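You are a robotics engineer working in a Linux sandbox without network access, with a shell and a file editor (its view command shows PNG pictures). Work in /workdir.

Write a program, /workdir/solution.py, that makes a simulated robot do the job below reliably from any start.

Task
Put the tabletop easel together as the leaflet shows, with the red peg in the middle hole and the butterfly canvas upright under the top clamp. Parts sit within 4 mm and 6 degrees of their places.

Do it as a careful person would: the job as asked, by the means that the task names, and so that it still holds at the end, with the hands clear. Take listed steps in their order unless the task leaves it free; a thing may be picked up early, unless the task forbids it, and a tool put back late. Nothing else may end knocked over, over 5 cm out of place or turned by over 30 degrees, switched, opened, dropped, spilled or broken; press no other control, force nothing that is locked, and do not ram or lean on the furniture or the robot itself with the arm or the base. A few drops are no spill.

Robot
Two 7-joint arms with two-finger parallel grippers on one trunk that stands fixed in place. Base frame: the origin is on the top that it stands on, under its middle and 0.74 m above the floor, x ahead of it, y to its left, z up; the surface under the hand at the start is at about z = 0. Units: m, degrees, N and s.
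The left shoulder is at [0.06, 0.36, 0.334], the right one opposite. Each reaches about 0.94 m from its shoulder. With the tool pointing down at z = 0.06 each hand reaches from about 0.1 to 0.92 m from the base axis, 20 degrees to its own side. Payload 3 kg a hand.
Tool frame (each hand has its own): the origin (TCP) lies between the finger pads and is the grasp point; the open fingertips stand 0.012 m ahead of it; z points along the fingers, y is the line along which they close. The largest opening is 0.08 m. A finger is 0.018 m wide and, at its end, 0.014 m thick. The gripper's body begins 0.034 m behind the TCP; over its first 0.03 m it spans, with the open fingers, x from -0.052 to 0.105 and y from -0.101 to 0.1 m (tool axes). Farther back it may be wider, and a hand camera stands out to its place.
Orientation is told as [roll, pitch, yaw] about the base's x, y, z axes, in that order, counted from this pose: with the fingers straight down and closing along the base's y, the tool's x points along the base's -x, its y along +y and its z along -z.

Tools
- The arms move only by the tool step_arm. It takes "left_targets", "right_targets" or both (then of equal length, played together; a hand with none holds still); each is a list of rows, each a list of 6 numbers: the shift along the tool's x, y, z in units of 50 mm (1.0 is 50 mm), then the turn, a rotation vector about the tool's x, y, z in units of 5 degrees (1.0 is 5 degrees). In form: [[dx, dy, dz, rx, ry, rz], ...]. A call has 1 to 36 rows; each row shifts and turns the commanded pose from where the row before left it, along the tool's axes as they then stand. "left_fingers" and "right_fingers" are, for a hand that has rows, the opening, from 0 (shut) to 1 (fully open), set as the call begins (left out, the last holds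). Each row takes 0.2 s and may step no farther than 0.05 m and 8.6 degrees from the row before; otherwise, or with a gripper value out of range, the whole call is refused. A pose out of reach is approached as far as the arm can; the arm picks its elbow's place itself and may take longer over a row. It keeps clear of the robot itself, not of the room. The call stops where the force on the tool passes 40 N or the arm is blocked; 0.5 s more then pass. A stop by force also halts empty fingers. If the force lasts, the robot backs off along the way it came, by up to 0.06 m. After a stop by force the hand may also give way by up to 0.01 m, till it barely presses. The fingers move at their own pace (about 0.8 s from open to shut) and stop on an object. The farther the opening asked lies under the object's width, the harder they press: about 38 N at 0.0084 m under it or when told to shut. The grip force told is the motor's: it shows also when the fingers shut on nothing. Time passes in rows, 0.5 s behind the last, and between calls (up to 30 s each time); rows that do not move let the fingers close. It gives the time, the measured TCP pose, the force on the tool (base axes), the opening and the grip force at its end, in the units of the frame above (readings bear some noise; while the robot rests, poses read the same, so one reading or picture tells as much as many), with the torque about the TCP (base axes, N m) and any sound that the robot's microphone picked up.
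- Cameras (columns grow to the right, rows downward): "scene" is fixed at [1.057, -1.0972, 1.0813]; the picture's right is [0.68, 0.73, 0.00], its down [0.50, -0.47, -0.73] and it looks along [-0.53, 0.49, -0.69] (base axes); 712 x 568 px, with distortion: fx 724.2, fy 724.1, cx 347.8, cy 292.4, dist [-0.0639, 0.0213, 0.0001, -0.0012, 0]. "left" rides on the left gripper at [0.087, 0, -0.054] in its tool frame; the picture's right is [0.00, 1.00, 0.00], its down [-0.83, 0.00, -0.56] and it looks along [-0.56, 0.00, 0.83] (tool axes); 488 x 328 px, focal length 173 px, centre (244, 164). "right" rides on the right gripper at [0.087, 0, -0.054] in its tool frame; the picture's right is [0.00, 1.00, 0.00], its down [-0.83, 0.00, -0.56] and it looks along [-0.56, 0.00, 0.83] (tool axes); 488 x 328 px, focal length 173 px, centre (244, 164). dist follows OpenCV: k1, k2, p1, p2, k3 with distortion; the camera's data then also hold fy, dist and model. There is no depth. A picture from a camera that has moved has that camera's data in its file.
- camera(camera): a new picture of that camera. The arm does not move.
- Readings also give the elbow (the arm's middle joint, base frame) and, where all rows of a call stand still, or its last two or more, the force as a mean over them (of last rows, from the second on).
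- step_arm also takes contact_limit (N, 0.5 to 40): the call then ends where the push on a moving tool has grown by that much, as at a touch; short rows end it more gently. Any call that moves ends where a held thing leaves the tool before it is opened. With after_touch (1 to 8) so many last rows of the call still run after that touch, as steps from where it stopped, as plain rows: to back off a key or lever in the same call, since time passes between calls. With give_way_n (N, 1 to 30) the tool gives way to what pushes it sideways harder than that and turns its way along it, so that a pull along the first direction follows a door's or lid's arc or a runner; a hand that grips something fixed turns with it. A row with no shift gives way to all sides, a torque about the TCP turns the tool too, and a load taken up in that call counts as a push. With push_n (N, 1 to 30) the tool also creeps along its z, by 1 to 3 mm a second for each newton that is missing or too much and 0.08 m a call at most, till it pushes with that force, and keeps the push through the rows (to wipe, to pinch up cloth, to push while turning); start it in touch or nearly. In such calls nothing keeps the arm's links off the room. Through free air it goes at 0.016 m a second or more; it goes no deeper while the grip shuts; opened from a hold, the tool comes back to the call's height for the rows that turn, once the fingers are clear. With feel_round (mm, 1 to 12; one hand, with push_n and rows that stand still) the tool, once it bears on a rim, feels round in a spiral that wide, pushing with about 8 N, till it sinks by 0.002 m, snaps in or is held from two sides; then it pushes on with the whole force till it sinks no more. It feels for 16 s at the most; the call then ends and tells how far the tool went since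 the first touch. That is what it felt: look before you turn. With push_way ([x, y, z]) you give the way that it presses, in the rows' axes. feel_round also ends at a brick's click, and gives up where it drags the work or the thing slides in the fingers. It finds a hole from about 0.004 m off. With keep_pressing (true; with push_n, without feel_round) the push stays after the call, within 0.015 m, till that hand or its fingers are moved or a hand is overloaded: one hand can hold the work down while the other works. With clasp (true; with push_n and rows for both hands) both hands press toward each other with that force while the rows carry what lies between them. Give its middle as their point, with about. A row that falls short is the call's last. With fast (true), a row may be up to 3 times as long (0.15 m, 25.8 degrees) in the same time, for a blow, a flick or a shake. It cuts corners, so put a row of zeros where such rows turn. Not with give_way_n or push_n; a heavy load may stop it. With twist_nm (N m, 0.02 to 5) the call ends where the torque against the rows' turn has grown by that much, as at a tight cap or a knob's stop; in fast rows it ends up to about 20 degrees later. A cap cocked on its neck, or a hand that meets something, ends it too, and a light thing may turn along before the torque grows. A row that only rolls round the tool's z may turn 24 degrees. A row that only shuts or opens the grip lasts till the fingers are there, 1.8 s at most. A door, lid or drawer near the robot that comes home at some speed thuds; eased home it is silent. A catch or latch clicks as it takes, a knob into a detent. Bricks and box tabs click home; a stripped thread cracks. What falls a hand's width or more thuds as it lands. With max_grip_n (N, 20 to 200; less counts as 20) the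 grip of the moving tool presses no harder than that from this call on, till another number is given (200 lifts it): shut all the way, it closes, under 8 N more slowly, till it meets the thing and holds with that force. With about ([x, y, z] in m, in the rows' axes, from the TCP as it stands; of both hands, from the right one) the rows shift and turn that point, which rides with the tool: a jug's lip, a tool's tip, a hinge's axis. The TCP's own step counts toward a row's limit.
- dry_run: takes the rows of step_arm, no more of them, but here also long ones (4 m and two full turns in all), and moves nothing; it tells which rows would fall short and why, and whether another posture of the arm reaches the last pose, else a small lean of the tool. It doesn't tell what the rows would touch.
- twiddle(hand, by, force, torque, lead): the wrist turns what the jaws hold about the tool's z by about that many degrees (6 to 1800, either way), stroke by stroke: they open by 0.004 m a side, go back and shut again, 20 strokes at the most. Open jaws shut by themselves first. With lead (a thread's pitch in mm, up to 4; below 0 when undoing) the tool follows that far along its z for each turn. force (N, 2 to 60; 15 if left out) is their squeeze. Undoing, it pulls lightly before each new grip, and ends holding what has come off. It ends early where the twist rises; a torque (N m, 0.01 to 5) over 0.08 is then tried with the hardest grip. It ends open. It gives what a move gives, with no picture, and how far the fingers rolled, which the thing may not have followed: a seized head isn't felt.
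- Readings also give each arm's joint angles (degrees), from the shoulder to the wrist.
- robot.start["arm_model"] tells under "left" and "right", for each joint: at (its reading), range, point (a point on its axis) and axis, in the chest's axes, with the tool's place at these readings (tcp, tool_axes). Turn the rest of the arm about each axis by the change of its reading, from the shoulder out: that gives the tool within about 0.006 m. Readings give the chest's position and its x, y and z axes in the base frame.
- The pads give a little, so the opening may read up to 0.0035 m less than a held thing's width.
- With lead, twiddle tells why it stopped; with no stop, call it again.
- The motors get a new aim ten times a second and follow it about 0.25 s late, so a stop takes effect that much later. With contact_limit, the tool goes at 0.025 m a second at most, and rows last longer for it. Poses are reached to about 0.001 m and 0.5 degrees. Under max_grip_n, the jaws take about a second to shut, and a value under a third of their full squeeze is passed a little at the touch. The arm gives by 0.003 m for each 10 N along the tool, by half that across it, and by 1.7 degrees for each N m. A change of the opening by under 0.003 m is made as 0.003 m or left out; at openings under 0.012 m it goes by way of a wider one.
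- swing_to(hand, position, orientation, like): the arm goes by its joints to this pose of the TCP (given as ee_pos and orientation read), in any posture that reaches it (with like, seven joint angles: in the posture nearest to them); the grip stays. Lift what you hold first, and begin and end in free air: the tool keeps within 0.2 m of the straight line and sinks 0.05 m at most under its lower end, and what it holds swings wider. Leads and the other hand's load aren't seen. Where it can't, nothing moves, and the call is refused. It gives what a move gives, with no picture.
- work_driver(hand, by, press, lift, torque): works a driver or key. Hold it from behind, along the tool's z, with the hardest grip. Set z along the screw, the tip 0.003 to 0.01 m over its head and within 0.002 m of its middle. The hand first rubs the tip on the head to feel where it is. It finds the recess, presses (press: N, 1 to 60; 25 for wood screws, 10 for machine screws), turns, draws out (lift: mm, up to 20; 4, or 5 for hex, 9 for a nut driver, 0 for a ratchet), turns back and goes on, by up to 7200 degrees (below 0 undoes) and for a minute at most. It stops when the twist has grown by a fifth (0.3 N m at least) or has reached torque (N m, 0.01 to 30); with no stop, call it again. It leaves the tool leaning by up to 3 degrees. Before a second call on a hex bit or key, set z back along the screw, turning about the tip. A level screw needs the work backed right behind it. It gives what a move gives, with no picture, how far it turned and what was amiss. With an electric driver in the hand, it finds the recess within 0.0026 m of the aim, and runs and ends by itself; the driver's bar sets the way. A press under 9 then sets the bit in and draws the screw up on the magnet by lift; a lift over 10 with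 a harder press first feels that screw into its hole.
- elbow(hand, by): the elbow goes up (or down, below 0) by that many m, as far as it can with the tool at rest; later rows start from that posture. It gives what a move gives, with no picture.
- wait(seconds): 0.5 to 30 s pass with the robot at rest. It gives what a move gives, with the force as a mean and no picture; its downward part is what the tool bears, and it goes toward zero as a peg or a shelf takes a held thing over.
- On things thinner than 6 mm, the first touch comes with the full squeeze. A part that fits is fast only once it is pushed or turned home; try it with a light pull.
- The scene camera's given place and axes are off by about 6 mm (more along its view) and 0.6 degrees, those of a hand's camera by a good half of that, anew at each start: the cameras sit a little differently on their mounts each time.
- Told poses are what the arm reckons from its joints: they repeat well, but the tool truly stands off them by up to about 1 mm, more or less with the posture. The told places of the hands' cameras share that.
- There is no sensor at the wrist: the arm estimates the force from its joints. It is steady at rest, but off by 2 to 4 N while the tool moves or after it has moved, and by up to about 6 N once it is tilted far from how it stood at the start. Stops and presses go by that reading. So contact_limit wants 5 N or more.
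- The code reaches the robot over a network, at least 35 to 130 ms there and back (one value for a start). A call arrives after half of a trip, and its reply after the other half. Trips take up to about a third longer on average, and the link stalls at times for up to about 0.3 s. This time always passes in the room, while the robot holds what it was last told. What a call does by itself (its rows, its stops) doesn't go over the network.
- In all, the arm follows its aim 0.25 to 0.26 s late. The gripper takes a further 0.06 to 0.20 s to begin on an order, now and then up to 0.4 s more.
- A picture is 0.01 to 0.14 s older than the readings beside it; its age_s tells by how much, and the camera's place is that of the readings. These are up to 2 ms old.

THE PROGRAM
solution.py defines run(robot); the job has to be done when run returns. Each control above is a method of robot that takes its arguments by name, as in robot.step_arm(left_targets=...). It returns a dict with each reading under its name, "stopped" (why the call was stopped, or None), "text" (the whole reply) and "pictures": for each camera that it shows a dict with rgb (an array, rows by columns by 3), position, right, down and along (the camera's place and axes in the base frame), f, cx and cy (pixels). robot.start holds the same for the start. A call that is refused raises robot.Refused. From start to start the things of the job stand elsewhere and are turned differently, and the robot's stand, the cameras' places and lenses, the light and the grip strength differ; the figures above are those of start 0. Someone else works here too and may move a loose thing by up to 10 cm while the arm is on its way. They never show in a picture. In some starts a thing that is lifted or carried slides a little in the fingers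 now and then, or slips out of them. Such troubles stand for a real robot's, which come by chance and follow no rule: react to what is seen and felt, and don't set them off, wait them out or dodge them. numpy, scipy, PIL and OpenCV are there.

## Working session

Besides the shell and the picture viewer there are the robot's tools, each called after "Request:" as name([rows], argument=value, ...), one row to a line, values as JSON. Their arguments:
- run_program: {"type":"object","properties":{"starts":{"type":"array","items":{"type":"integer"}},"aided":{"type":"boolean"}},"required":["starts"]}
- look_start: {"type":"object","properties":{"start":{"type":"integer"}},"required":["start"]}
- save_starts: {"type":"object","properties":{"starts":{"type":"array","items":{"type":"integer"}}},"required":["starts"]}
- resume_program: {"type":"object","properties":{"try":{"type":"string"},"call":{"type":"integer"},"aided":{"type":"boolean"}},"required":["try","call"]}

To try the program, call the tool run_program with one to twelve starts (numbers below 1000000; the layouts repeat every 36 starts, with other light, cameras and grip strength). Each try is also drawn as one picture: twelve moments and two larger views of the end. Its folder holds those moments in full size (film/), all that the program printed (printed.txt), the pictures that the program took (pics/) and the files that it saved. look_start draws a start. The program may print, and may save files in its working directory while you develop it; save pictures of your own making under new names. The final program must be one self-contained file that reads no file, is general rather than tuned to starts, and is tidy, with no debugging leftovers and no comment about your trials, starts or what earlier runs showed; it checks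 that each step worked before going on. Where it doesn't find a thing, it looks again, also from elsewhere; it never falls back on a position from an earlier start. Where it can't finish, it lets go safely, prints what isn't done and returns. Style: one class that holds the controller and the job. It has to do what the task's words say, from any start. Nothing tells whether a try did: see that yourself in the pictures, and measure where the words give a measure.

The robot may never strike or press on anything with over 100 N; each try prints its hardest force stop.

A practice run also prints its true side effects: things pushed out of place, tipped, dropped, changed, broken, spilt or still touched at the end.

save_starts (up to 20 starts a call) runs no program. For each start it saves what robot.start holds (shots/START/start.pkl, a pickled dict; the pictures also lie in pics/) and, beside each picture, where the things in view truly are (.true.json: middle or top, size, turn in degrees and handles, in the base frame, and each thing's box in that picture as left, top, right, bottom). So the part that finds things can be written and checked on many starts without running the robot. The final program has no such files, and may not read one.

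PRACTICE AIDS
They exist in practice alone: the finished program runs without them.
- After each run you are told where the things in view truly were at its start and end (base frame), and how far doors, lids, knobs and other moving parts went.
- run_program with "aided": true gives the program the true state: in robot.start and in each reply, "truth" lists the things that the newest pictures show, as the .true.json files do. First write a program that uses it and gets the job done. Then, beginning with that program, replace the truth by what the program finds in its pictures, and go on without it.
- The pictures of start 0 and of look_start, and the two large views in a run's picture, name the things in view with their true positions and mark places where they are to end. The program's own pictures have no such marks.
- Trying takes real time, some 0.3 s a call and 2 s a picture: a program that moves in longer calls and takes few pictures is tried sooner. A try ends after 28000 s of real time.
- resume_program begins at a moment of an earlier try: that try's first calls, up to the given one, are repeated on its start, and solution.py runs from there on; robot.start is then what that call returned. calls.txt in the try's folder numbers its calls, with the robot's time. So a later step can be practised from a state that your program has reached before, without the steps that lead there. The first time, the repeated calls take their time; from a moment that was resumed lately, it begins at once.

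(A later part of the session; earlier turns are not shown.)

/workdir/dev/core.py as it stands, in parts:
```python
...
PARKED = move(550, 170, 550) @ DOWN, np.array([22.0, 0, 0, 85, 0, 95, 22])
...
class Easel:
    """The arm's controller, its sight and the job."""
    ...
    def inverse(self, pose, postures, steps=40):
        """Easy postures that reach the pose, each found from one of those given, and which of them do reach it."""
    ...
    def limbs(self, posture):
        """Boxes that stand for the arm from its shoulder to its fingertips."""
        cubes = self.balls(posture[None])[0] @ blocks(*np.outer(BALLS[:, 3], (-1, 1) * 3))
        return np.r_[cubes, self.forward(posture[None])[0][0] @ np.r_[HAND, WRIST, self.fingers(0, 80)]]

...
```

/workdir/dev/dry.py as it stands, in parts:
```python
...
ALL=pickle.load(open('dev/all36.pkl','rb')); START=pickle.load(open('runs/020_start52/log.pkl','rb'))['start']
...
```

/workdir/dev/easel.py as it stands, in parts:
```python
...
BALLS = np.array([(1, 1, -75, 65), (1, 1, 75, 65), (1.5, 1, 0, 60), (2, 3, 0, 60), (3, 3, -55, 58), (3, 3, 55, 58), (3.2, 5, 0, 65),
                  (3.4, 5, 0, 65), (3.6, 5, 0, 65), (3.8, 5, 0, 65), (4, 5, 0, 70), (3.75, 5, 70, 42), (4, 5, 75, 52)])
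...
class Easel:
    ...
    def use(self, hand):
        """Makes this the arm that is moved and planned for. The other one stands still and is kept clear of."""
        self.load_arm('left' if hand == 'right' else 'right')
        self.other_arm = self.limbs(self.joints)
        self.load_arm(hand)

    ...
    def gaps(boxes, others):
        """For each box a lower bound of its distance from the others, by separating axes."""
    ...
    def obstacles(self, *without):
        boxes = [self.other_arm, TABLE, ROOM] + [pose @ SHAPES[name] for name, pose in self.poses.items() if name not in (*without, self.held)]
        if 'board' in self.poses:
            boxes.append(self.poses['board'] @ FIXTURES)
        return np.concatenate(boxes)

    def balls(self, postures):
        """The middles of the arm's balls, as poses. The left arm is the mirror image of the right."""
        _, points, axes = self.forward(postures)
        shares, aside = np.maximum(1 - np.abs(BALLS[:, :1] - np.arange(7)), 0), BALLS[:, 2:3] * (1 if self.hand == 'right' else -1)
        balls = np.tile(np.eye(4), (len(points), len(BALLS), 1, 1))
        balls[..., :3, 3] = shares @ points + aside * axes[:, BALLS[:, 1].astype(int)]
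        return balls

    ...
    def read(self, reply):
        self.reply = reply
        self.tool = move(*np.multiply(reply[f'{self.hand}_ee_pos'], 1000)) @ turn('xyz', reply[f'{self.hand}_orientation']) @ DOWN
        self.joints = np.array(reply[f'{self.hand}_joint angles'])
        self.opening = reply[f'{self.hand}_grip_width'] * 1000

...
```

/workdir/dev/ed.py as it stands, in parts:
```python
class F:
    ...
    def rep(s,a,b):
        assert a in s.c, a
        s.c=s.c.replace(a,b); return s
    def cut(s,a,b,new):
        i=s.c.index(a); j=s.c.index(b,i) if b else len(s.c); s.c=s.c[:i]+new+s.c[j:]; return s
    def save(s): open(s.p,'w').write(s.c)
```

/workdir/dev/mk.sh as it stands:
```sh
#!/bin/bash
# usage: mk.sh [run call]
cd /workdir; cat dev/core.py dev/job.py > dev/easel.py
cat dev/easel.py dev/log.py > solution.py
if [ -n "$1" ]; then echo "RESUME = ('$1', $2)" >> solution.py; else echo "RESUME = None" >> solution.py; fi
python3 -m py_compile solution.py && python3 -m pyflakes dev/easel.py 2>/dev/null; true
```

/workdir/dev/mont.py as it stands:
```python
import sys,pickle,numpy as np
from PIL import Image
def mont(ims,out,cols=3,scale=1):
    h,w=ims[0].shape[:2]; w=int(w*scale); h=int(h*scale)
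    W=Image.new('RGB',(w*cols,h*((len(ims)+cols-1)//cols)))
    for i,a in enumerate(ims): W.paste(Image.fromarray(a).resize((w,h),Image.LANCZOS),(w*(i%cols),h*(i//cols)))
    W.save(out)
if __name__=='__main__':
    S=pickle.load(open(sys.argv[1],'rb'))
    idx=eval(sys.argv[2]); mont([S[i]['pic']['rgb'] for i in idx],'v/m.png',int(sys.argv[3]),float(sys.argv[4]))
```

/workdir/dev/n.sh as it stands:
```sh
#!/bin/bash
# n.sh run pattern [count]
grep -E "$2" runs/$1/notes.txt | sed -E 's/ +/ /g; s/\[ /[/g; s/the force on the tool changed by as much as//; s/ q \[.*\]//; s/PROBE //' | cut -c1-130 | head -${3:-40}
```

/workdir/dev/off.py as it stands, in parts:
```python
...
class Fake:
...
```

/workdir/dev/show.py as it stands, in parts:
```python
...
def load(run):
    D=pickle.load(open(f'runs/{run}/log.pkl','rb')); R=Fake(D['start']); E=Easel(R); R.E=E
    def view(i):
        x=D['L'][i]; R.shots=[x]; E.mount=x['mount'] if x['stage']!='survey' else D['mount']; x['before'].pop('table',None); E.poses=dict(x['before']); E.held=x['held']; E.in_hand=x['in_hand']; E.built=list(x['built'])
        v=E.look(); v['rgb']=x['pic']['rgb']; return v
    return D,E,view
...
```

```bash
cd /workdir; diff dev/core_v6.py dev/core.py | head -300
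```

```text
79d78
<     'table': blocks((-1700, 0, -1200, 1200, -100, 0)),
86c85,86
< # The trunk, the arms' bases, the parked left hand and the furniture beyond the table.
---
> TABLE = blocks((-500, 1200, -1200, 1200, -100, 0))
> # The trunk, the arms' bases and the furniture beyond the table.
88c88,91
<               (-90, 140, 270, 450, 0, 450), (400, 680, 50, 450, 520, 900), (440, 1000, 100, 700, -700, 200))
---
>               (-90, 140, 270, 450, 0, 200), (440, 1000, 100, 700, -700, 200))
> # Balls that stand for an arm: a place along its joints, a joint and a step aside along its axis, and the radius.
> BALLS = np.array([(1, 1, -75, 65), (1, 1, 75, 65), (1.5, 1, 0, 60), (2, 3, 0, 60), (3, 3, -55, 58), (3, 3, 55, 58), (3.2, 5, 0, 65),
>                   (3.4, 5, 0, 65), (3.6, 5, 0, 65), (3.8, 5, 0, 65), (4, 5, 0, 70), (3.75, 5, 70, 42), (4, 5, 75, 52)])
90c93
< WRIST = np.r_[blocks((-44, 44, -44, 44, -210, -104), (-35, 35, -95, -44, -160, -110), (28, 85, -10, 10, -100, -70)),
---
> WRIST = np.r_[blocks((-44, 44, -44, 44, -290, -104), (-35, 35, -95, -44, -160, -110), (28, 85, -10, 10, -100, -70)),
99,101c102,106
< # The ways in which a fallen part may come to rest, as turns about x and y.
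< FALLS = {'foot': [(0, 0)], 'mast': [(90, 0), (0, 90)], 'peg': [(0, 0), (90, 0)], 'canvas': [(0, 0), (90, 0)],
<          'ledge': [(0, 0), (180, 0), (90, 0), (-90, 0)], 'clamp': [(0, 0), (180, 0), (90, 0), (-90, 0), (0, 90), (0, -90)]}
---
> # The ways in which a fallen part may come to rest: turns about x and y, and the height of what it lies on.
> FALLS = {'foot': [(0, 0, 3)], 'mast': [(90, 0, 3), (0, 90, 3), (90, 0, 18), (0, 90, 18)], 'peg': [(0, 0, 3), (90, 0, 3)],
>          'ledge': [(x, 0, 3) for x in (0, 180, 90, -90)] + [(0, 0, 18)],
>          'canvas': [(x, 0, 3) for x in (0, 25, 45, 62, 74, 82, 90)] + [(90, 0, 20)],
>          'clamp': [(x, 0, 3) for x in (0, 180, 90, -90)] + [(0, 90, 3), (0, -90, 3)]}
120c125,126
< HOVER, LEAN, CORNER = 60, 15, np.array([12, 8])
---
> PARKED = move(550, 170, 550) @ DOWN, np.array([22.0, 0, 0, 85, 0, 95, 22])
> HOVER, HINGE, LEAN, CORNER = 60, 120, 15, np.array([12, 8])
132c138,139
<         self.misses, self.fumbles, self.easel_lost = 0, 0, False
---
>         self.misses = self.fumbles = 0
>         self.easel_lost = self.butterfly_seen = False
134,136c141,142
<         self.load_arm(robot.start)
<         self.read(robot.start)
<         self.aim = self.tool
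---
>         self.reply = robot.start
>         self.use('right')
144,145c150,159
<     def load_arm(self, start):
<         model = start['arm_model']['right']
---
>     def use(self, hand):
>         """Makes this the arm that is moved and planned for. The other one stands still and is kept clear of."""
>         self.load_arm('left' if hand == 'right' else 'right')
>         self.other_arm = self.limbs(self.joints)
>         self.load_arm(hand)
> 
>     def load_arm(self, hand):
>         start, self.hand = self.robot.start, hand
>         self.read(self.reply)
>         self.aim, model = self.tool, start['arm_model'][hand]
214c228
<         boxes = [ROOM] + [pose @ SHAPES[name] for name, pose in self.poses.items() if name not in (*without, self.held)]
---
>         boxes = [self.other_arm, TABLE, ROOM] + [pose @ SHAPES[name] for name, pose in self.poses.items() if name not in (*without, self.held)]
218a233,245
>     def balls(self, postures):
>         """The middles of the arm's balls, as poses. The left arm is the mirror image of the right."""
>         _, points, axes = self.forward(postures)
>         shares, aside = np.maximum(1 - np.abs(BALLS[:, :1] - np.arange(7)), 0), BALLS[:, 2:3] * (1 if self.hand == 'right' else -1)
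>         balls = np.tile(np.eye(4), (len(points), len(BALLS), 1, 1))
>         balls[..., :3, 3] = shares @ points + aside * axes[:, BALLS[:, 1].astype(int)]
>         return balls
> 
>     def limbs(self, posture):
>         """Boxes that stand for the arm from its shoulder to its fingertips."""
>         cubes = self.balls(posture[None])[0] @ blocks(*np.outer(BALLS[:, 3], (-1, 1) * 3))
>         return np.r_[cubes, self.forward(posture[None])[0][0] @ np.r_[HAND, WRIST, self.fingers(0, 80)]]
> 
220,227c247,249
<         """The clearance of forearm and wrist, taken as a row of balls."""
<         points = self.forward(postures)[1]
<         centres = np.stack([points[:, 3] + share * (points[:, 4] - points[:, 3]) for share in np.linspace(0, 1, 6)]
<                            + [points[:, 6]], axis=1)
<         balls = np.tile(np.eye(4), (*centres.shape[:2], 1, 1))
<         balls[..., :3, 3] = centres
<         behind = points[:, 3, 0] + 130
<         return np.minimum((self.gaps(balls, obstacles) - (70, 65, 65, 75, 85, 85, 55)).min(1), behind)
---
>         """The arm's clearance from the obstacles and from the wall behind it."""
>         balls = self.balls(postures)
>         return (np.minimum(self.gaps(balls, obstacles), balls[..., 0, 3] + 215) - BALLS[:, 3]).min(1)
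250,252c272,275
<         self.tool = move(*np.multiply(reply['right_ee_pos'], 1000)) @ turn('xyz', reply['right_orientation']) @ DOWN
<         self.joints = np.array(reply['right_joint angles'])
<         self.opening = reply['right_grip_width'] * 1000
---
>         self.reply = reply
>         self.tool = move(*np.multiply(reply[f'{self.hand}_ee_pos'], 1000)) @ turn('xyz', reply[f'{self.hand}_orientation']) @ DOWN
>         self.joints = np.array(reply[f'{self.hand}_joint angles'])
>         self.opening = reply[f'{self.hand}_grip_width'] * 1000
264,265c287,288
<     def swing(self, hand, pose, posture):
<         """Moves an arm by its joints, and tells whether it found a way."""
---
>     def swing(self, pose, posture):
>         """Moves the arm by its joints, and tells whether it found a way."""
268c291
<             reply = self.robot.swing_to(hand=hand, position=(pose[:3, 3] / 1000).tolist(), orientation=angles.tolist(),
---
>             reply = self.robot.swing_to(hand=self.hand, position=(pose[:3, 3] / 1000).tolist(), orientation=angles.tolist(),
272,273c295,296
<         if self.accept(reply, pose if hand == 'right' else self.aim):
<             raise RuntimeError(f'the {hand} arm was stopped on its way')
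---
>         if self.accept(reply, pose):
>             raise RuntimeError(f'the {self.hand} arm was stopped on its way')
275a299,316
>     @staticmethod
>     def rows(poses):
>         return [(untwist(inv(a) @ b) / (50, 50, 50, 5, 5, 5)).round(6).tolist() for a, b in zip(poses, poses[1:])]
> 
>     @staticmethod
>     def line(start, end, step, angle=6):
>         """Poses on the straight way from one to another, the last included, at most a step and an angle apart."""
>         way = untwist(inv(start) @ end)
>         count = int(max(norm(way[:3]) / step, norm(way[3:]) / angle)) + 1
>         return [start @ twist(way * (k + 1) / count) for k in range(count)]
> 
>     def step(self, **arguments):
>         try:
>             self.read(self.robot.step_arm(**arguments))
>         except self.robot.Refused as refusal:
>             raise RuntimeError(f'the arm refused a move: {refusal}') from refusal
>         return self.reply
> 
278c319
<         rows = [(untwist(inv(a) @ b) / (50, 50, 50, 5, 5, 5)).round(6).tolist() for a, b in zip([self.aim, *poses], poses)]
---
>         rows = self.rows([self.aim, *poses])
280,285c321,322
<             try:
<                 reply = self.robot.step_arm(right_targets=rows[k:k + 36], **options)
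<             except self.robot.Refused as refusal:
<                 raise RuntimeError(f'the arm refused a move: {refusal}') from refusal
<             if self.accept(reply, poses[:k + 36][-1]):
<                 return reply['stopped']
---
>             if self.accept(self.step(**{f'{self.hand}_targets': rows[k:k + 36]}, **options), poses[:k + 36][-1]):
>                 return self.reply['stopped']
300c337
<         self.follow([self.aim], right_fingers=min(opening / 80, 1.0))
---
>         self.follow([self.aim], **{f'{self.hand}_fingers': min(opening / 80, 1.0)})
359c396
<         if self.held or not self.swing('right', tools[-1], end):
---
>         if self.held or not self.swing(tools[-1], end):
364c401
<                 self.swing('right', tools[-1], end)
---
>                 self.swing(tools[-1], end)
396,397d432
<         if name == 'table':
<             return np.array([(y * Y, X, Z) for y in range(-300, 300, 2)])
454c489
<         """For each edge point the nearest clear edge in the picture: its pixel, its outward normal and a weight."""
---
>         """For each edge point the nearest clear edge in the picture: its pixel, outward normal and weight, and the glare there."""
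471c506,507
<             merit *= (edges[:, :1, 1] > 0) | (red[:, 4:] < np.minimum(red[:, :-4] - 0.03, 0.15))
---
>             beyond = np.pad(red, ((0, 0), (0, 2)), 'edge')[:, 6:]
>             merit *= (edges[:, :1, 1] > 0) | (beyond < np.minimum(red[:, :-4] - 0.03, 0.07))
475c511
<         return pixels + (shift * (weight > 0))[:, None] * across, across, weight
---
>         return pixels + (shift * (weight > 0))[:, None] * across, across, weight, (profile[..., 0] > 246).mean(1)
488c524
<                                     if name not in ('board', 'table') or name in poses])
---
>                                     if name != 'board' or name in poses])
498c534
<                 for own, frame, name, view, points, found, across, weight in pairs:
---
>                 for own, frame, name, view, points, found, across, weight, _ in pairs:
509c545
<                     swell = trust @ jacobian / (trust.sum() + 1) * ((name, self.held) != ('peg', 'peg'))
---
>                     swell = trust @ jacobian / (trust.sum() + 1)
519c555
<         for _, _, name, view, points, found, across, weight in pairs:
---
>         for _, _, name, view, points, found, across, weight, glare in pairs:
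524,525c560,562
<             borne += len(points) * np.average(weight * np.exp(-0.5 * (error / 0.6) ** 2), weights=rarity)
<             count += len(points)
---
>             merit = weight * np.exp(-0.5 * (error / 0.6) ** 2)
>             borne += len(points) * np.average(merit, weights=rarity)
>             count += len(points) * np.average(1 - 0.6 * glare * (1 - merit), weights=rarity)
542,544c579,581
<         """The boxes of the table and of the other parts that are known to lie on it."""
<         return np.concatenate([pose @ SHAPES[other] for other, pose in self.poses.items()
<                                if other not in [name, 'board', 'leaflet'] + self.built[1:]])
---
>         """The boxes of things that a part cannot overlap. A big part may have shoved the loose ones aside."""
>         others = ['foot'] + list(STEPS[max(len(self.built), 1):]) * (name not in ('mast', 'canvas'))
>         return np.concatenate([TABLE] + [self.poses[other] @ SHAPES[other] for other in others if other in self.poses.keys() - {name}])
558c595
<         taken = self.hidden(self.neighbours(name), floor, 1e5 * Z).reshape(len(xs), -1)
---
>         taken = self.hidden(self.neighbours(name), floor + max(levels.min() - 17, 0) * Z, 1e5 * Z).reshape(len(xs), -1)
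584c621
<         best, half = [], 45 if name in TWINS else 180
---
>         best, half = [], 45 if name in TWINS and np.abs(rest[2, :3]).max() > 0.999 else 180
613,615c650,651
<         """The poses in which a fallen part may rest, at a height between the table's and the board's."""
<         poses = [turn('xy', spin) @ inv(move(*MIDDLES[name])) for spin in FALLS[name]]
<         return [move(z=3 - apply(pose, self.edges[name][:, 0])[:, 2].min()) @ pose for pose in poses]
---
>         poses = [(turn('xy', spin) @ inv(move(*MIDDLES[name])), height) for *spin, height in FALLS[name]]
>         return [move(z=height - apply(pose, self.edges[name][:, 0])[:, 2].min()) @ pose for pose, height in poses]
638a675,676
>         if name == 'canvas':
>             self.butterfly_seen = self.marks(views, name, pose) > 0.6
657c695
<         self.poses = {'table': move(1200)}
---
>         self.poses = {}
667c705
<         groups = [self.lying(name, pose) for name, pose in self.poses.items() if name not in ('leaflet', 'table')]
---
>         groups = [self.lying(name, pose) for name, pose in self.poses.items() if name != 'leaflet']
703c741
<             if not axis @ into and into @ self.poses[name][2, :3] < (0.3 if name == 'canvas' else -0.7):
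---
>             if not axis @ into and into @ self.poses[name][2, :3] < -0.55:
712c750
<         return tool @ move(z=-distance) if abs(tool[2, 1]) > 0.8 else move(z=distance) @ tool
---
>         return tool @ move(z=-distance) if abs(tool[2, 1]) > 0.25 else move(z=distance) @ tool
791,792c829,835
<     def plan_pushing(self):
<         """The best push towards the table's edge for the flat canvas: the tool's first pose, its way, and a posture.
---
>     def reaches(self, paths, opening, obstacles):
>         """Those paths of the tool that are clear and that the arm can follow: a cost, the path and the posture to begin in."""
>         for tools in paths:
>             cost = self.tightness(tools, self.fingers(opening, opening), obstacles)
>             strain, posture = self.posture(tools, obstacles) if cost < 10 else (np.inf, None)
>             if strain < np.inf:
>                 yield cost + strain, tools, posture
794,809c837,899
<         The open fingers both bear on one side, or take a corner between them. A long way is not gone at once.
<         """
<         canvas, best = self.poses['canvas'], (np.inf,)
<         middle = apply(canvas, MIDDLES['canvas'])
<         for along, side, tilt, high in itertools.product(range(-120, 1, 20), range(0, 360, 45), (0, 25, 43), (8.5, 13)):
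<             way, back = (apply(self.poses['table'], (-17, along, 0)) - middle) * (1, 1, 0), (canvas @ turn('y', side))[:3, 0]
<             if way @ back < -0.9 * norm(way):
<                 touching = pointing(middle + 65 * back + high * Z, -Z, back * (1, 1, 0) / norm(back[:2]), tilt) @ move(x=9)
<                 shifts = np.array([move(*way * share) for share in np.linspace(-10 / norm(way), 1 if norm(way) < 60 else 0.75, 7)])
<                 tools, gaps = shifts @ touching, self.gaps(shifts @ canvas @ SHAPES['canvas'], self.obstacles('canvas', 'table'))
<                 cost = self.tightness(tools, self.fingers(54, 54), self.obstacles('canvas')) + np.maximum(25 - gaps, 0).sum() / 20
<                 cost += abs(along + 60) / 60 + high / 4 + self.random.uniform(0, 1)
<                 if cost < best[0]:
<                     strain, posture = self.posture([move(z=HOVER) @ tools[0], *tools[::2]], self.obstacles())
<                     best = min(best, (cost + strain, tools[0], (tools[-1] - tools[0])[:3, 3], posture), key=lambda option: option[0])
<         return best[1:]
---
>     @staticmethod
>     def clasps(side):
>         """Ways to set one corner of the shut fingertips on the flat canvas's side, in the frame of the hinge."""
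>         for (camera, lean), yaw, roll in itertools.product(((1, 12), (1, 22), (-1, 35)), (-50, -30, -12, 12, 30, 50), (-14, 0, 14)):
>             grip = turn('xy', (roll, yaw)) @ pointing((0, 0, 0), -Y, camera * side * X, -camera * lean)
>             corners = apply(grip, [(x, y, 12) for x in (-9, 9) for y in (-14, 14)])
>             corner = corners[np.argmin(side * corners[:, 0])]
>             height = corner[1] - corners[:, 1].min()
>             if height < 11:
>                 yield move(65 * side, max(height - 6.5, 0)) @ move(*-corner) @ grip
> 
>     def hinge_paths(self, obstacles):
>         """Paths for a hinge near an edge of the flat canvas, the shortest first: lifted level, over a free spot and down."""
>         paths = []
>         for hinge in self.poses['canvas'] @ TWINS['canvas'] @ move(z=HINGE):
>             axis = hinge[:3, 0]
>             level = twist(np.r_[0, 0, 0, np.degrees(np.cross(axis, axis * (1, 1, 0)))]) @ move(*-hinge[:3, 3]) @ hinge
>             upright = turn('z', np.degrees(np.arctan2(axis[1], axis[0]))) @ move(z=4) @ SHAPES['canvas']
>             for spot in [hinge[:3, 3] * (1, 1, 0), *apply(self.poses['board'], SPOTS)]:
>                 if hinge[2, 1] > 0 and self.gaps(move(*spot) @ upright, obstacles).min() > 3:
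>                     lowering = [move(*spot + (HINGE + rise) * Z) @ level for rise in (40, -3)]
>                     paths.append([hinge, move(*hinge[:2, 3], HINGE + 45) @ level, *lowering])
>         return sorted(paths, key=lambda path: norm(path[1] - path[2]) + self.random.uniform(0, 100))
> 
>     def clasp_options(self, hand, side, path, obstacles):
>         """The ways for one hand to go along a hinge's path: a cost, its side, grip and posture, and its limbs on the way."""
>         self.use(hand)
>         frames, options = [move(z=HOVER) @ path[0] @ move(x=10 * side), *path], []
>         for cost, tools, posture in self.reaches([frames @ grip for grip in self.clasps(side)], 0, obstacles):
>             postures = list(itertools.accumulate(tools, lambda last, tool: self.inverse(tool, last[None], 20)[0][0], initial=posture))
```

```bash
cd /workdir; for s in 84 85 86 87 88 89 90 91; do echo "== $s"; dev/n.sh 048_start$s 'TROUBLE|BEGIN' 14; done
```

```text
== 84
[17 pick_up foot] BEGIN
[27 stand_foot] BEGIN
[36 pick_up mast] BEGIN
[47 put mast] BEGIN
[64 pick_up peg] BEGIN
[76 put peg] BEGIN
[97 pick_up ledge] BEGIN
[107 put ledge] BEGIN
[120 pick_up canvas] BEGIN
[133 put canvas] BEGIN
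[145 pick_up clamp] BEGIN
[158 put clamp] BEGIN
[172 inspect] BEGIN
== 85
[17 pick_up foot] BEGIN
[29 stand_foot] BEGIN
[40 pick_up mast] BEGIN
[41 take mast] TROUBLE no clear way was found
[44 pick_up mast] BEGIN
[44 find mast] BEGIN
[78 take mast] TROUBLE no clear way was found
[81 pick_up mast] BEGIN
[81 find mast] BEGIN
[103 take mast] TROUBLE no clear way was found
[106 pick_up mast] BEGIN
[106 find mast] BEGIN
[143 park mast] TROUBLE no clear way was found
[144 put mast] BEGIN
== 86
[16 pick_up foot] BEGIN
[17 take foot] TROUBLE no clear way was found
[20 pick_up foot] BEGIN
[20 find foot] BEGIN
[55 find foot] TROUBLE the foot is not to be found
== 87
[16 pick_up foot] BEGIN
[28 stand_foot] BEGIN
[37 pick_up mast] BEGIN
[39 take mast] TROUBLE no clear way was found
[42 pick_up mast] BEGIN
[42 find mast] BEGIN
[76 take mast] TROUBLE no clear way was found
[79 pick_up mast] BEGIN
[79 find mast] BEGIN
[101 take mast] TROUBLE no clear way was found
[104 pick_up mast] BEGIN
[104 find mast] BEGIN
[126 take mast] TROUBLE no clear way was found
[129 pick_up mast] BEGIN
== 88
[17 pick_up foot] BEGIN
[26 take mast] TROUBLE the mast slipped out of the fingers
[29 pick_up foot] BEGIN
[29 find mast] BEGIN
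[63 find mast] BEGIN
[85 pick_up foot] TROUBLE the foot lies where it cannot be gripped
[88 pick_up foot] BEGIN
[88 find foot] BEGIN
[124 pick_up foot] TROUBLE the foot lies where it cannot be gripped
[127 pick_up foot] BEGIN
[127 find foot] BEGIN
[160 pick_up foot] TROUBLE the foot lies where it cannot be gripped
[163 pick_up foot] BEGIN
[163 find foot] BEGIN
== 89
[16 pick_up foot] BEGIN
[28 stand_foot] BEGIN
[33 stand_foot] TROUBLE the foot slipped out of the fingers
[36 pick_up foot] BEGIN
[36 find foot] BEGIN
[73 stand_foot] BEGIN
[82 pick_up mast] BEGIN
[83 take mast] TROUBLE no clear way was found
[86 pick_up mast] BEGIN
[86 find mast] BEGIN
[115 take mast] TROUBLE no clear way was found
[118 pick_up mast] BEGIN
[118 find mast] BEGIN
[140 take mast] TROUBLE no clear way was found
== 90
[17 pick_up foot] BEGIN
[29 stand_foot] BEGIN
[38 pick_up mast] BEGIN
[40 take mast] TROUBLE no clear way was found
[43 pick_up mast] BEGIN
[43 find mast] BEGIN
[77 take mast] TROUBLE no clear way was found
[80 pick_up mast] BEGIN
[80 find mast] BEGIN
[100 take mast] TROUBLE no clear way was found
[103 pick_up mast] BEGIN
[103 find mast] BEGIN
[122 take mast] TROUBLE no clear way was found
[125 pick_up mast] BEGIN
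== 91
[17 pick_up foot] BEGIN
[17 pick_up foot] TROUBLE the foot lies where it cannot be gripped
[20 pick_up foot] BEGIN
[20 find foot] BEGIN
[52 pick_up foot] TROUBLE the foot lies where it cannot be gripped
[55 pick_up foot] BEGIN
[55 find foot] BEGIN
[71 pick_up foot] TROUBLE the foot lies where it cannot be gripped
[74 pick_up foot] BEGIN
[74 find foot] BEGIN
[90 pick_up foot] TROUBLE the foot lies where it cannot be gripped
[93 pick_up foot] BEGIN
[93 find foot] BEGIN
[109 pick_up foot] TROUBLE the foot lies where it cannot be gripped
```

```bash
cd /workdir; cat dev/show.py; cat dev/ed.py; cat dev/dry.py; cat dev/t28.py
```

```text
from off import *
from mont import mont
def load(run):
    D=pickle.load(open(f'runs/{run}/log.pkl','rb')); R=Fake(D['start']); E=Easel(R); R.E=E
    def view(i):
        x=D['L'][i]; R.shots=[x]; E.mount=x['mount'] if x['stage']!='survey' else D['mount']; x['before'].pop('table',None); E.poses=dict(x['before']); E.held=x['held']; E.in_hand=x['in_hand']; E.built=list(x['built'])
        v=E.look(); v['rgb']=x['pic']['rgb']; return v
    return D,E,view
def draw(E,v,poses,scale=2):
    im=cv2.resize(v['rgb'],None,fx=scale,fy=scale,interpolation=cv2.INTER_CUBIC)
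    if not poses: return im
    boxes=np.concatenate([T@SHAPES[n] for n,T in poses.items()])
    for n,T in poses.items():
        e=E.visible(v,n,T,boxes)
        if len(e):
            for u,w in np.round((E.project(v,apply(T,e[:,0]))[0]+.5)*scale-.5).astype(int): im[w:w+1+(scale>2),u:u+2]=(0,0,255)
    return im
if __name__=='__main__':
    D,E,view=load(sys.argv[1]); ims=[]; sc=float(sys.argv[4]); crop=eval(sys.argv[5]) if len(sys.argv)>5 else None
    for i in eval(sys.argv[2]):
        v=view(i); x=D['L'][i]; P={**x['before'],**({x['held']:x['tool']@x['in_hand']} if x['held'] else {}),**x.get('after',{})}; P.pop('leaflet',None)
        im=draw(E,v,P,sc)
        if crop: im=im[int(crop[2]*sc):int(crop[3]*sc),int(crop[0]*sc):int(crop[1]*sc)]
        im=np.ascontiguousarray(im); cv2.putText(im,f"{i} {x['stage']}",(4,16),0,.55,(255,0,0),2); ims.append(im)
    mont(ims,'v/m.png',int(sys.argv[3]),1)
class F:
    def __init__(s,p): s.p=p; s.c=open(p).read()
    def rep(s,a,b):
        assert a in s.c, a
        s.c=s.c.replace(a,b); return s
    def cut(s,a,b,new):
        i=s.c.index(a); j=s.c.index(b,i) if b else len(s.c); s.c=s.c[:i]+new+s.c[j:]; return s
    def save(s): open(s.p,'w').write(s.c)
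"""Dry run of the whole job with a kinematic stand-in."""
from show import *
from multiprocessing import Pool
import io,contextlib
ALL=pickle.load(open('dev/all36.pkl','rb')); START=pickle.load(open('runs/020_start52/log.pkl','rb'))['start']
def make(s):
    E=Easel(Fake(START)); E.poses=dict(ALL[s]); edge=E.poses['table']; E.poses['table']=move(1200); E.out=[]; E.stray={}
    def advance(a,q):
        if E.held:
            T=E.forward(np.linspace(E.joints,q,12))[0]@E.in_hand; x=(T@(*MIDDLES[E.held],1))[:,0].max()
            E.stray[E.held]=min(E.stray.get(E.held,999),edge[0,3]-x)
        E.tool=E.aim=E.forward(q[None])[0][0]; E.joints=np.array(q)
    route=E.route; E.R=[]
    def rt(a,b,o):
        t=time.process_time(); r=route(a,b,o)
        if len(r)>2:
            P=np.concatenate([E.between(u,v,4) for u,v in zip(r,r[1:])]); T=E.forward(P)[0]
            z=np.median((T@E.in_hand@(*MIDDLES[E.held],1))[:,2]) if E.held else 0
            E.R.append((E.held or 'none',z,len(P),E.rate(r,o)[1],time.process_time()-t))
        return r
    E.route=rt; E.advance=advance
    def slide(goal,step=20,touch=None,about=0,push=None):
        if touch and E.held in ('mast','ledge','canvas','clamp') and E.built and E.held==STEPS[len(E.built)]:
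            g=E.goals(E.held)[0][1]; p=(inv(g)@goal@E.in_hand)[:3,3]; h=p[2]
            if -12<h<-3 and norm(p[:2])<9: goal=move(*-h*g[:3,2])@goal; E.tool=E.aim=goal; return True
        if touch==10 and not E.held: w=(goal-E.aim)[:3,3]; E.true['canvas']=move(*w*(1-10/norm(w)))@E.poses['canvas']
        q,ok=E.inverse(goal,E.joints[None])
        if not ok[0]: E.out.append(f'REACH{goal[:3,3].round()}{E.held}')
        E.joints=q[0]; E.tool=E.aim=goal
    take=E.take
    def tk(n,g,w,*a): E.w=w; take(n,g,w,*a)
    def jaws(o): E.opening=o or E.w
    park=E.park; E.true={}
    def pk(n):
        park(n); T=move(z=-50)@E.aim@E.in_hand; up=T[2,:3]; k=np.abs(up).argmax(); u=np.eye(3)[k]*np.sign(up[k])
        R=Rotation.align_vectors([Z],[T[:3,:3]@u])[0].as_matrix(); m=apply(T,MIDDLES[n]); T=T.copy(); T[:3,:3]=R@T[:3,:3]; T[:3,3]+=m-apply(T,MIDDLES[n])
        T[2,3]+=3-apply(T,E.edges[n][:,0])[:,2].min(); E.true[n]=T; E.out.append(f'park {n} {up.round().astype(int)}@{(inv(E.poses["board"])@T@(*MIDDLES[n],1))[:2].round()}')
    def find(n,rise=0): E.poses[n]=E.true[n]
    def fe(): E.poses['table']=edge; E.out.append('push')
    E.slide,E.take,E.jaws,E.prepare,E.park,E.find,E.find_edge=slide,tk,jaws,lambda:None,pk,find,fe
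    E.look=lambda:{}; E.fit=lambda v,g,*a,**k:({n:p for x in g for n,p in x[0].items()},0.7)
    return E
def job(s):
    if ALL[s] is None: return ''
    E=make(s); t=time.process_time(); f=io.StringIO()
    with contextlib.redirect_stdout(f): E.run()
    txt=f.getvalue().replace('The easel is put together.\n','')[:150]
    return f"{s} {E.out or ''}{txt}".replace(', ',',') if E.out or txt else '',E.R,E.stray
if __name__=='__main__':
    res=[r for r in Pool(2).map(job,[int(a) for a in sys.argv[1:]] or sorted(ALL)) if r]; print(' | '.join(r[0] for r in res if r[0]))
    for n in ('none',)+STEPS:
        a=np.array([x[1:] for r in res for x in r[1] if x[0]==n]).reshape(-1,4)*(1,1,100,1)
        if len(a): print(n,len(a),'z,len,lack%,cpu med',np.median(a,0),'max',a.max(0),'edge',np.percentile([r[2].get(n,0) for r in res],(0,50)))
from t4 import *
from multiprocessing import Pool
def job(p):
    D=pickle.load(open(p,'rb')); shots=[x for x in (D.get('shots') or D['L'])[:6] if x.get('stage','survey')=='survey']
    if len(shots)<4: return int(p[14:16]),None,p
    R=Fake(D['start'],shots); E=Easel(R); R.E=E; views=[E.look() for _ in shots]; E.look_round=lambda o,r=0:views if len(o)==6 else views[1:5]; log=[]; E.probe=log.append; ok=E.survey(0)
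    truth=sum([x['truth'] or [] for x in shots],[])
    bad=[f'{n}{err(n,T,truth).round()}' for n,T in E.poses.items() if n in STEPS and np.abs(err(n,T,truth)).max()>5]+[n for n in STEPS if n not in E.poses]
    m=[round(6*E.marks(views,'canvas',E.poses['canvas']@t),1) for t in TWINS['canvas'][::2]+TWINS['canvas'][1:2]]
    E.find_edge(); T=E.poses['table']
    return int(p[14:16]),dict(E.poses),f"{p[14:16]} {bad or ''} m{','.join(f'{x:g}' for x in m)} {log[-1][5:]} e{T[0,3]-E.poses['board'][0,3]:.0f} {untwist(T)[5]:.1f} x{T[0,3]:.0f}"
if __name__=='__main__':
    r=sorted(Pool(2).map(job,glob.glob('runs/007*/survey.pkl')+glob.glob('runs/020*/log.pkl')+glob.glob('runs/026*/log.pkl')),key=lambda x:x[0])
    print(' | '.join(x[2] for x in r)); pickle.dump({x[0]:x[1] for x in r},open('dev/all36.pkl','wb'))
```

```bash
cd /workdir; cat > dev/t63.py <<'E'
from show import *
for run,call,name in (('048_start85',40,'mast'),('048_start86',16,'foot'),('048_start91',17,'foot'),('048_start88',17,'foot')):
    D,E,view=load(run); E.__dict__.update(D['snaps'][call])
    x=[l for l in D['L'] if l['call']<=call][-1]
    E.read(x['read']); E.use('right')
    obs=E.obstacles(); b=E.balls(E.joints[None])
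    G=np.array([E.gaps(b,obs[k:k+1])[0]-BALLS[:,3] for k in range(len(obs))])
    print(run,len(E.other_arm),len(obs),E.joints.round(),'min per ball',G.min(0).round(),G.argmin(0), 'leaflet',E.poses['leaflet'][:3,3].round())
E
OMP_NUM_THREADS=1 python3 dev/t63.py
```

```text
048_start85 26 65 [-39.  21. -14. 121.  18.  62.  15.] min per ball [ 16.  35. 130. 255. 232. 214. 187. 204. 188. 182. 219. 200. 236.] [41 41 41 41 41 41 41 41 29 29 37 29 29] leaflet [  48. -758.    0.]
048_start86 26 65 [ 16. -10.   4. 142.  19.  54.  63.] min per ball [  0.  39. 151. 293. 291. 215. 232. 206. 192. 239. 195. 221. 178.] [41 41 41 27 41 27 41 41 27 29 29 14 14] leaflet [  32. -750.    0.]
048_start91 26 65 [ 16. -10.   4. 142.  19.  54.  63.] min per ball [ 14.  -1. 142. 292. 284. 215. 221. 214. 191. 238. 194. 219. 176.] [41 41 41 27 41 27 41 27 27 29 29 13 14] leaflet [  62. -692.    0.]
048_start88 26 65 [ 16. -10.   3. 142.  19.  54.  63.] min per ball [ 29.  19. 139. 292. 280. 215. 218. 215. 192. 238. 194. 221. 178.] [41 41 41 27 41 27 41 27 27 29 29 13 13] leaflet [  28. -732.    0.]
```

```bash
cd /workdir; python3 - <<'E'
import sys; sys.path.insert(0,'dev')
from ed import F
F('dev/core.py').rep('''        """The arm's clearance from the obstacles and from the wall behind it."""
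        balls = self.balls(postures)
        return (np.minimum(self.gaps(balls, obstacles), balls[..., 0, 3] + 215) - BALLS[:, 3]).min(1)
''','''        """The clearance of elbow and forearm from the obstacles and from the wall behind them."""
        balls, radii = self.balls(postures)[:, BALLS[:, 0] >= 3], BALLS[BALLS[:, 0] >= 3, 3]
        return (np.minimum(self.gaps(balls, obstacles), balls[..., 0, 3] + 215) - radii).min(1)
''').save()
F('dev/dry.py').cut("    E=Easel(Fake(START))","    def advance","""    E=Easel(Fake(START)); E.poses=dict(ALL[s]); edge=E.poses.pop('table'); E.out=[]; E.stray={}; E.butterfly_seen=True
    E.use('left'); E.other_arm_left=E.limbs(E.inverse(PARKED[0],PARKED[1][None])[0][0]); E.use('right'); E.other_arm=E.other_arm_left
""").rep("E.slide,E.take,E.jaws,E.prepare,E.park,E.find,E.find_edge=slide,tk,jaws,lambda:None,pk,find,fe","E.slide,E.take,E.jaws,E.prepare,E.park,E.find=slide,tk,jaws,lambda:None,pk,find; E.marks=lambda *a:1").save()
E
dev/mk.sh; cat dev/off.py; time OMP_NUM_THREADS=1 timeout 560 python3 dev/dry.py
```

```text
import sys,pickle,time,json; sys.path.insert(0,'/workdir/dev')
import easel
from easel import *
np.set_printoptions(suppress=True,linewidth=200,precision=1)
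NAMES = {'foot': 'easel foot', 'mast': 'easel mast', 'peg': 'ledge peg', 'ledge': 'canvas ledge', 'canvas': 'butterfly canvas', 'clamp': 'top clamp', 'board': 'easel parts board', 'leaflet': 'easel leaflet'}
MID = {'foot': (0, 0, 35), 'mast': (0, 0, 145), 'peg': (0, 1, 0), 'ledge': (0, -8.5, 12.5), 'canvas': (0, 0, 65), 'clamp': (0, -8.5, 5.5), 'board': (0, 0, 10), 'leaflet': (0, 0, 133)}
def err(name, pose, truth):
    t = [x for x in truth if x['name'] == NAMES[name]]
    if not t: return np.full(4, np.nan)
    yaw = np.degrees(np.arctan2(pose[1, 0], pose[0, 0]))
    return np.r_[apply(pose, np.array(MID[name])) - np.multiply(t[0]['centre'], 1000), (yaw - t[0]['yaw'] + 180) % 360 - 180]
class Fake:
    def __init__(s,start,shots=()): s.start=start; s.shots=list(shots)
    def camera(s,camera):
        x=s.shots.pop(0); s.E.read(x['read']); return dict(pictures={'right':x['pic']})
def surveyed(path):
    D=pickle.load(open(path,'rb')); R=Fake(D['start'],D['shots']); E=Easel(R); R.E=E
    E.travel=lambda *a,**k:None
    look=E.look
    E.survey(); del E.travel
    return E,sum([x['truth'] or [] for x in D['shots']],[])
if __name__=='__main__':
    out={}
    for s in range(36,48):
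        t=time.time(); E,truth=surveyed(f'runs/007_start{s}/survey.pkl')
        print(s,round(time.time()-t,1),*[f'{n[:3]}{err(n,T,truth).round()}' for n,T in E.poses.items()])
        out[s]=E.poses
    pickle.dump(out,open('dev/poses.pkl','wb'))
real	9m20.008s
user	0m0.315s
sys	0m0.060s
```

```bash
cd /workdir; pkill -f dry.py; time OMP_NUM_THREADS=1 timeout 500 python3 dev/dry.py 49 50 55 52
```

```text
none 13 z,len,lack%,cpu med [ 0.  43.   0.   0.4] max [ 0.  61.  13.6  1.4] edge [0. 0.]
foot 3 z,len,lack%,cpu med [48.8 26.   0.   3.2] max [52.8 29.   0.   3.4] edge [160.3 176. ]
mast 3 z,len,lack%,cpu med [216.7  48.    0.    4.4] max [217.   49.    2.4   4.5] edge [45.1 91. ]
peg 3 z,len,lack%,cpu med [84.9 63.   0.   5.1] max [96.6 67.   0.   5.5] edge [123.7 137.1]
ledge 3 z,len,lack%,cpu med [141.9  33.    0.    3.6] max [193.6  34.    0.    3.7] edge [ 90.5 125.6]
canvas 3 z,len,lack%,cpu med [165.2  51.    8.5   4.4] max [190.6  51.   13.8   4.5] edge [132.1 175.8]
clamp 3 z,len,lack%,cpu med [158.4  32.    0.    3.5] max [189.1  55.    0.    4.9] edge [ 76.9 109.4]
real	1m2.498s
user	1m33.513s
sys	0m0.353s
```

Request:
run_program(starts=[85,86,88,91], aided=true)

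```text
start 85: the program ran to its end; ended at 465 s after 234 calls; force stops 0; side effects: none; picture: runs/049_start85/film.png
truly, at the start (base frame, m): easel foot middle [0.275, -0.609, 0.035], turned 171.0 degrees; easel mast middle [0.32, -0.252, 0.021], turned 179.0 degrees; ledge peg middle [0.392, -0.134, 0.015], turned 89.0 degrees; canvas ledge middle [0.438, -0.362, 0.018], turned 125.0 degrees; butterfly canvas middle [0.256, -0.191, 0.071], turned 89.0 degrees; top clamp middle [0.398, -0.202, 0.02], turned 89.0 degrees; easel parts board middle [0.335, -0.252, 0.01], turned 89.0 degrees
truly, at the end (base frame, m): easel foot middle [0.376, -0.691, 0.035], turned -170.0 degrees; easel mast middle [0.385, -0.741, 0.169], turned -170.0 degrees; ledge peg middle [0.382, -0.721, 0.114], turned -165.0 degrees; canvas ledge middle [0.382, -0.725, 0.135], turned -170.0 degrees; butterfly canvas middle [0.383, -0.732, 0.205], turned -170.0 degrees; top clamp middle [0.387, -0.755, 0.272], turned -169.0 degrees; easel parts board middle [0.335, -0.252, 0.01], turned 89.0 degrees
truly, parts that move: top paper chest drawer slides from 0 (shut) to 373 (open) mm: 0 at the start, 0 to 0 on the way, 0 at the end
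Setback: the mast slipped out of the fingers.
An outlook is left out: a pose is out of reach.
Setback: the canvas slipped out of the fingers.
An outlook is left out: a pose is out of reach.
An outlook is left out: a pose is out of reach.
The easel is put together.
built 6 cpu 73

start 86: the program ran to its end; ended at 422 s after 206 calls; force stops 0; side effects: none; picture: runs/049_start86/film.png
truly, at the start (base frame, m): easel foot middle [0.305, -0.611, 0.035], turned -37.0 degrees; easel mast middle [0.331, -0.253, 0.021], turned -177.0 degrees; ledge peg middle [0.393, -0.13, 0.015], turned 93.0 degrees; canvas ledge middle [0.415, -0.329, 0.019], turned 93.0 degrees; butterfly canvas middle [0.263, -0.197, 0.071], turned 93.0 degrees; top clamp middle [0.437, -0.205, 0.017], turned 80.0 degrees; easel parts board middle [0.346, -0.253, 0.01], turned 93.0 degrees; easel leaflet middle [0.036, -0.739, 0.133], turned 90.0 degrees
truly, at the end (base frame, m): easel foot middle [0.387, -0.691, 0.035], turned -170.0 degrees; easel mast middle [0.396, -0.742, 0.169], turned -170.0 degrees; ledge peg middle [0.392, -0.723, 0.114], turned -164.0 degrees; canvas ledge middle [0.393, -0.726, 0.135], turned -170.0 degrees; butterfly canvas middle [0.395, -0.734, 0.205], turned -170.0 degrees; top clamp middle [0.399, -0.757, 0.272], turned -170.0 degrees; easel parts board middle [0.346, -0.253, 0.01], turned 93.0 degrees
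Setback: the ledge slipped out of the fingers.
The easel is put together.
built 6 cpu 57

start 88: the program ran to its end; ended at 1400 s after 544 calls; force stops 0; side effects: none; picture: runs/049_start88/film.png
truly, at the start (base frame, m): easel foot middle [0.289, -0.606, 0.035], turned -61.0 degrees; easel mast middle [0.317, -0.266, 0.021], turned -166.0 degrees; ledge peg middle [0.355, -0.133, 0.015], turned 104.0 degrees; canvas ledge middle [0.462, -0.327, 0.019], turned -52.0 degrees; butterfly canvas middle [0.239, -0.224, 0.071], turned 104.0 degrees; top clamp middle [0.408, -0.183, 0.019], turned 140.0 degrees; easel parts board middle [0.331, -0.263, 0.01], turned 104.0 degrees; easel leaflet middle [0.031, -0.727, 0.133], turned 94.0 degrees
truly, at the end (base frame, m): easel foot middle [0.373, -0.692, 0.035], turned -171.0 degrees; easel mast middle [0.382, -0.743, 0.169], turned -171.0 degrees; canvas ledge middle [0.379, -0.726, 0.135], turned -171.0 degrees; butterfly canvas middle [0.178, -0.214, 0.021], turned 111.0 degrees; top clamp middle [0.281, -0.013, 0.009], turned 90.0 degrees; easel parts board middle [0.331, -0.263, 0.01], turned 104.0 degrees
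Setback: the canvas slipped out of the fingers.
An outlook is left out: a pose is out of reach.
Setback: the canvas lies where it cannot be gripped.
An outlook is left out: a pose is out of reach.
Setback: the canvas lies where it cannot be gripped.
An outlook is left out: a pose is out of reach.
Setback: the canvas lies where it cannot be gripped.
An outlook is left out: a pose is out of reach.
Setback: the canvas lies where it cannot be gripped.
An outlook is left out: a pose is out of reach.
Setback: the canvas lies where it cannot be gripped.
An outlook is left out: a pose is out of reach.
Setback: the canvas lies where it cannot be gripped.
An outlook is left out: a pose is out of reach.
Setback: the canvas lies where it cannot be gripped.
An outlook is left out: a pose is out of reach.
Setback: the canvas lies where it cannot be gripped.
An outlook is left out: a pose is out of reach.
Setback: the canvas lies where it cannot be gripped.
An outlook is left out: a pose is out of reach.
Setback: the canvas lies where it cannot be gripped.
An outlook is left out: a pose is out of reach.
Setback: the canvas lies where it cannot be gripped.
An outlook is left out: a pose is out of reach.
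Setback: the canvas lies where it cannot be gripped.
An outlook is left out: a pose is out of reach.
Setback: the canvas lies where it cannot be gripped.
An outlook is left out: a pose is out of reach.
Setback: the canvas lies where it cannot be gripped.
An outlook is left out: a pose is out of reach.
Setback: the canvas lies where it cannot be gripped.
An outlook is left out: a pose is out of reach.
Setback: the canvas lies where it cannot be gripped.
An outlook is left out: a pose is out of reach.
Setback: the canvas lies where it cannot be gripped.
An outlook is left out: a pose is out of reach.
Setback: the canvas lies where it cannot be gripped.
An outlook is left out: a pose is out of reach.
Setback: the canvas lies where it cannot be gripped.
An outlook is left out: a pose is out of reach.
Setback: the canvas lies where it cannot be gripped.
An outlook is left out: a pose is out of reach.
Setback: the canvas lies where it cannot be gripped.
An outlook is left out: a pose is out of reach.
Setback: the canvas lies where it cannot be gripped.
An outlook is left out: a pose is out of reach.
Setback: the canvas lies where it cannot be gripped.
Stopped: the canvas would not go into its place. Not in place: canvas, clamp.
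built 4 cpu 710

start 91: the program ran to its end; ended at 363 s after 176 calls; force stops 0; side effects: none; picture: runs/049_start91/film.png
truly, at the start (base frame, m): easel foot middle [0.339, -0.611, 0.035], turned -17.0 degrees; easel mast middle [0.308, -0.228, 0.021], turned 176.0 degrees; ledge peg middle [0.386, -0.114, 0.015], turned 86.0 degrees; canvas ledge middle [0.4, -0.328, 0.019], turned -87.0 degrees; butterfly canvas middle [0.248, -0.164, 0.071], turned 86.0 degrees; top clamp middle [0.445, -0.177, 0.013], turned -95.0 degrees; easel parts board middle [0.323, -0.23, 0.01], turned 86.0 degrees; easel leaflet middle [0.068, -0.706, 0.133], turned 99.0 degrees
truly, at the end (base frame, m): easel foot middle [0.366, -0.69, 0.035], turned -170.0 degrees; easel mast middle [0.375, -0.741, 0.169], turned -170.0 degrees; ledge peg middle [0.372, -0.721, 0.114], turned -165.0 degrees; canvas ledge middle [0.371, -0.724, 0.135], turned -170.0 degrees; butterfly canvas middle [0.373, -0.732, 0.205], turned -170.0 degrees; top clamp middle [0.378, -0.755, 0.272], turned -170.0 degrees; easel leaflet middle [0.068, -0.706, 0.133], turned 99.0 degrees; easel parts board middle [0.323, -0.23, 0.01], turned 86.0 degrees
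The easel is put together.
built 6 cpu 49
```

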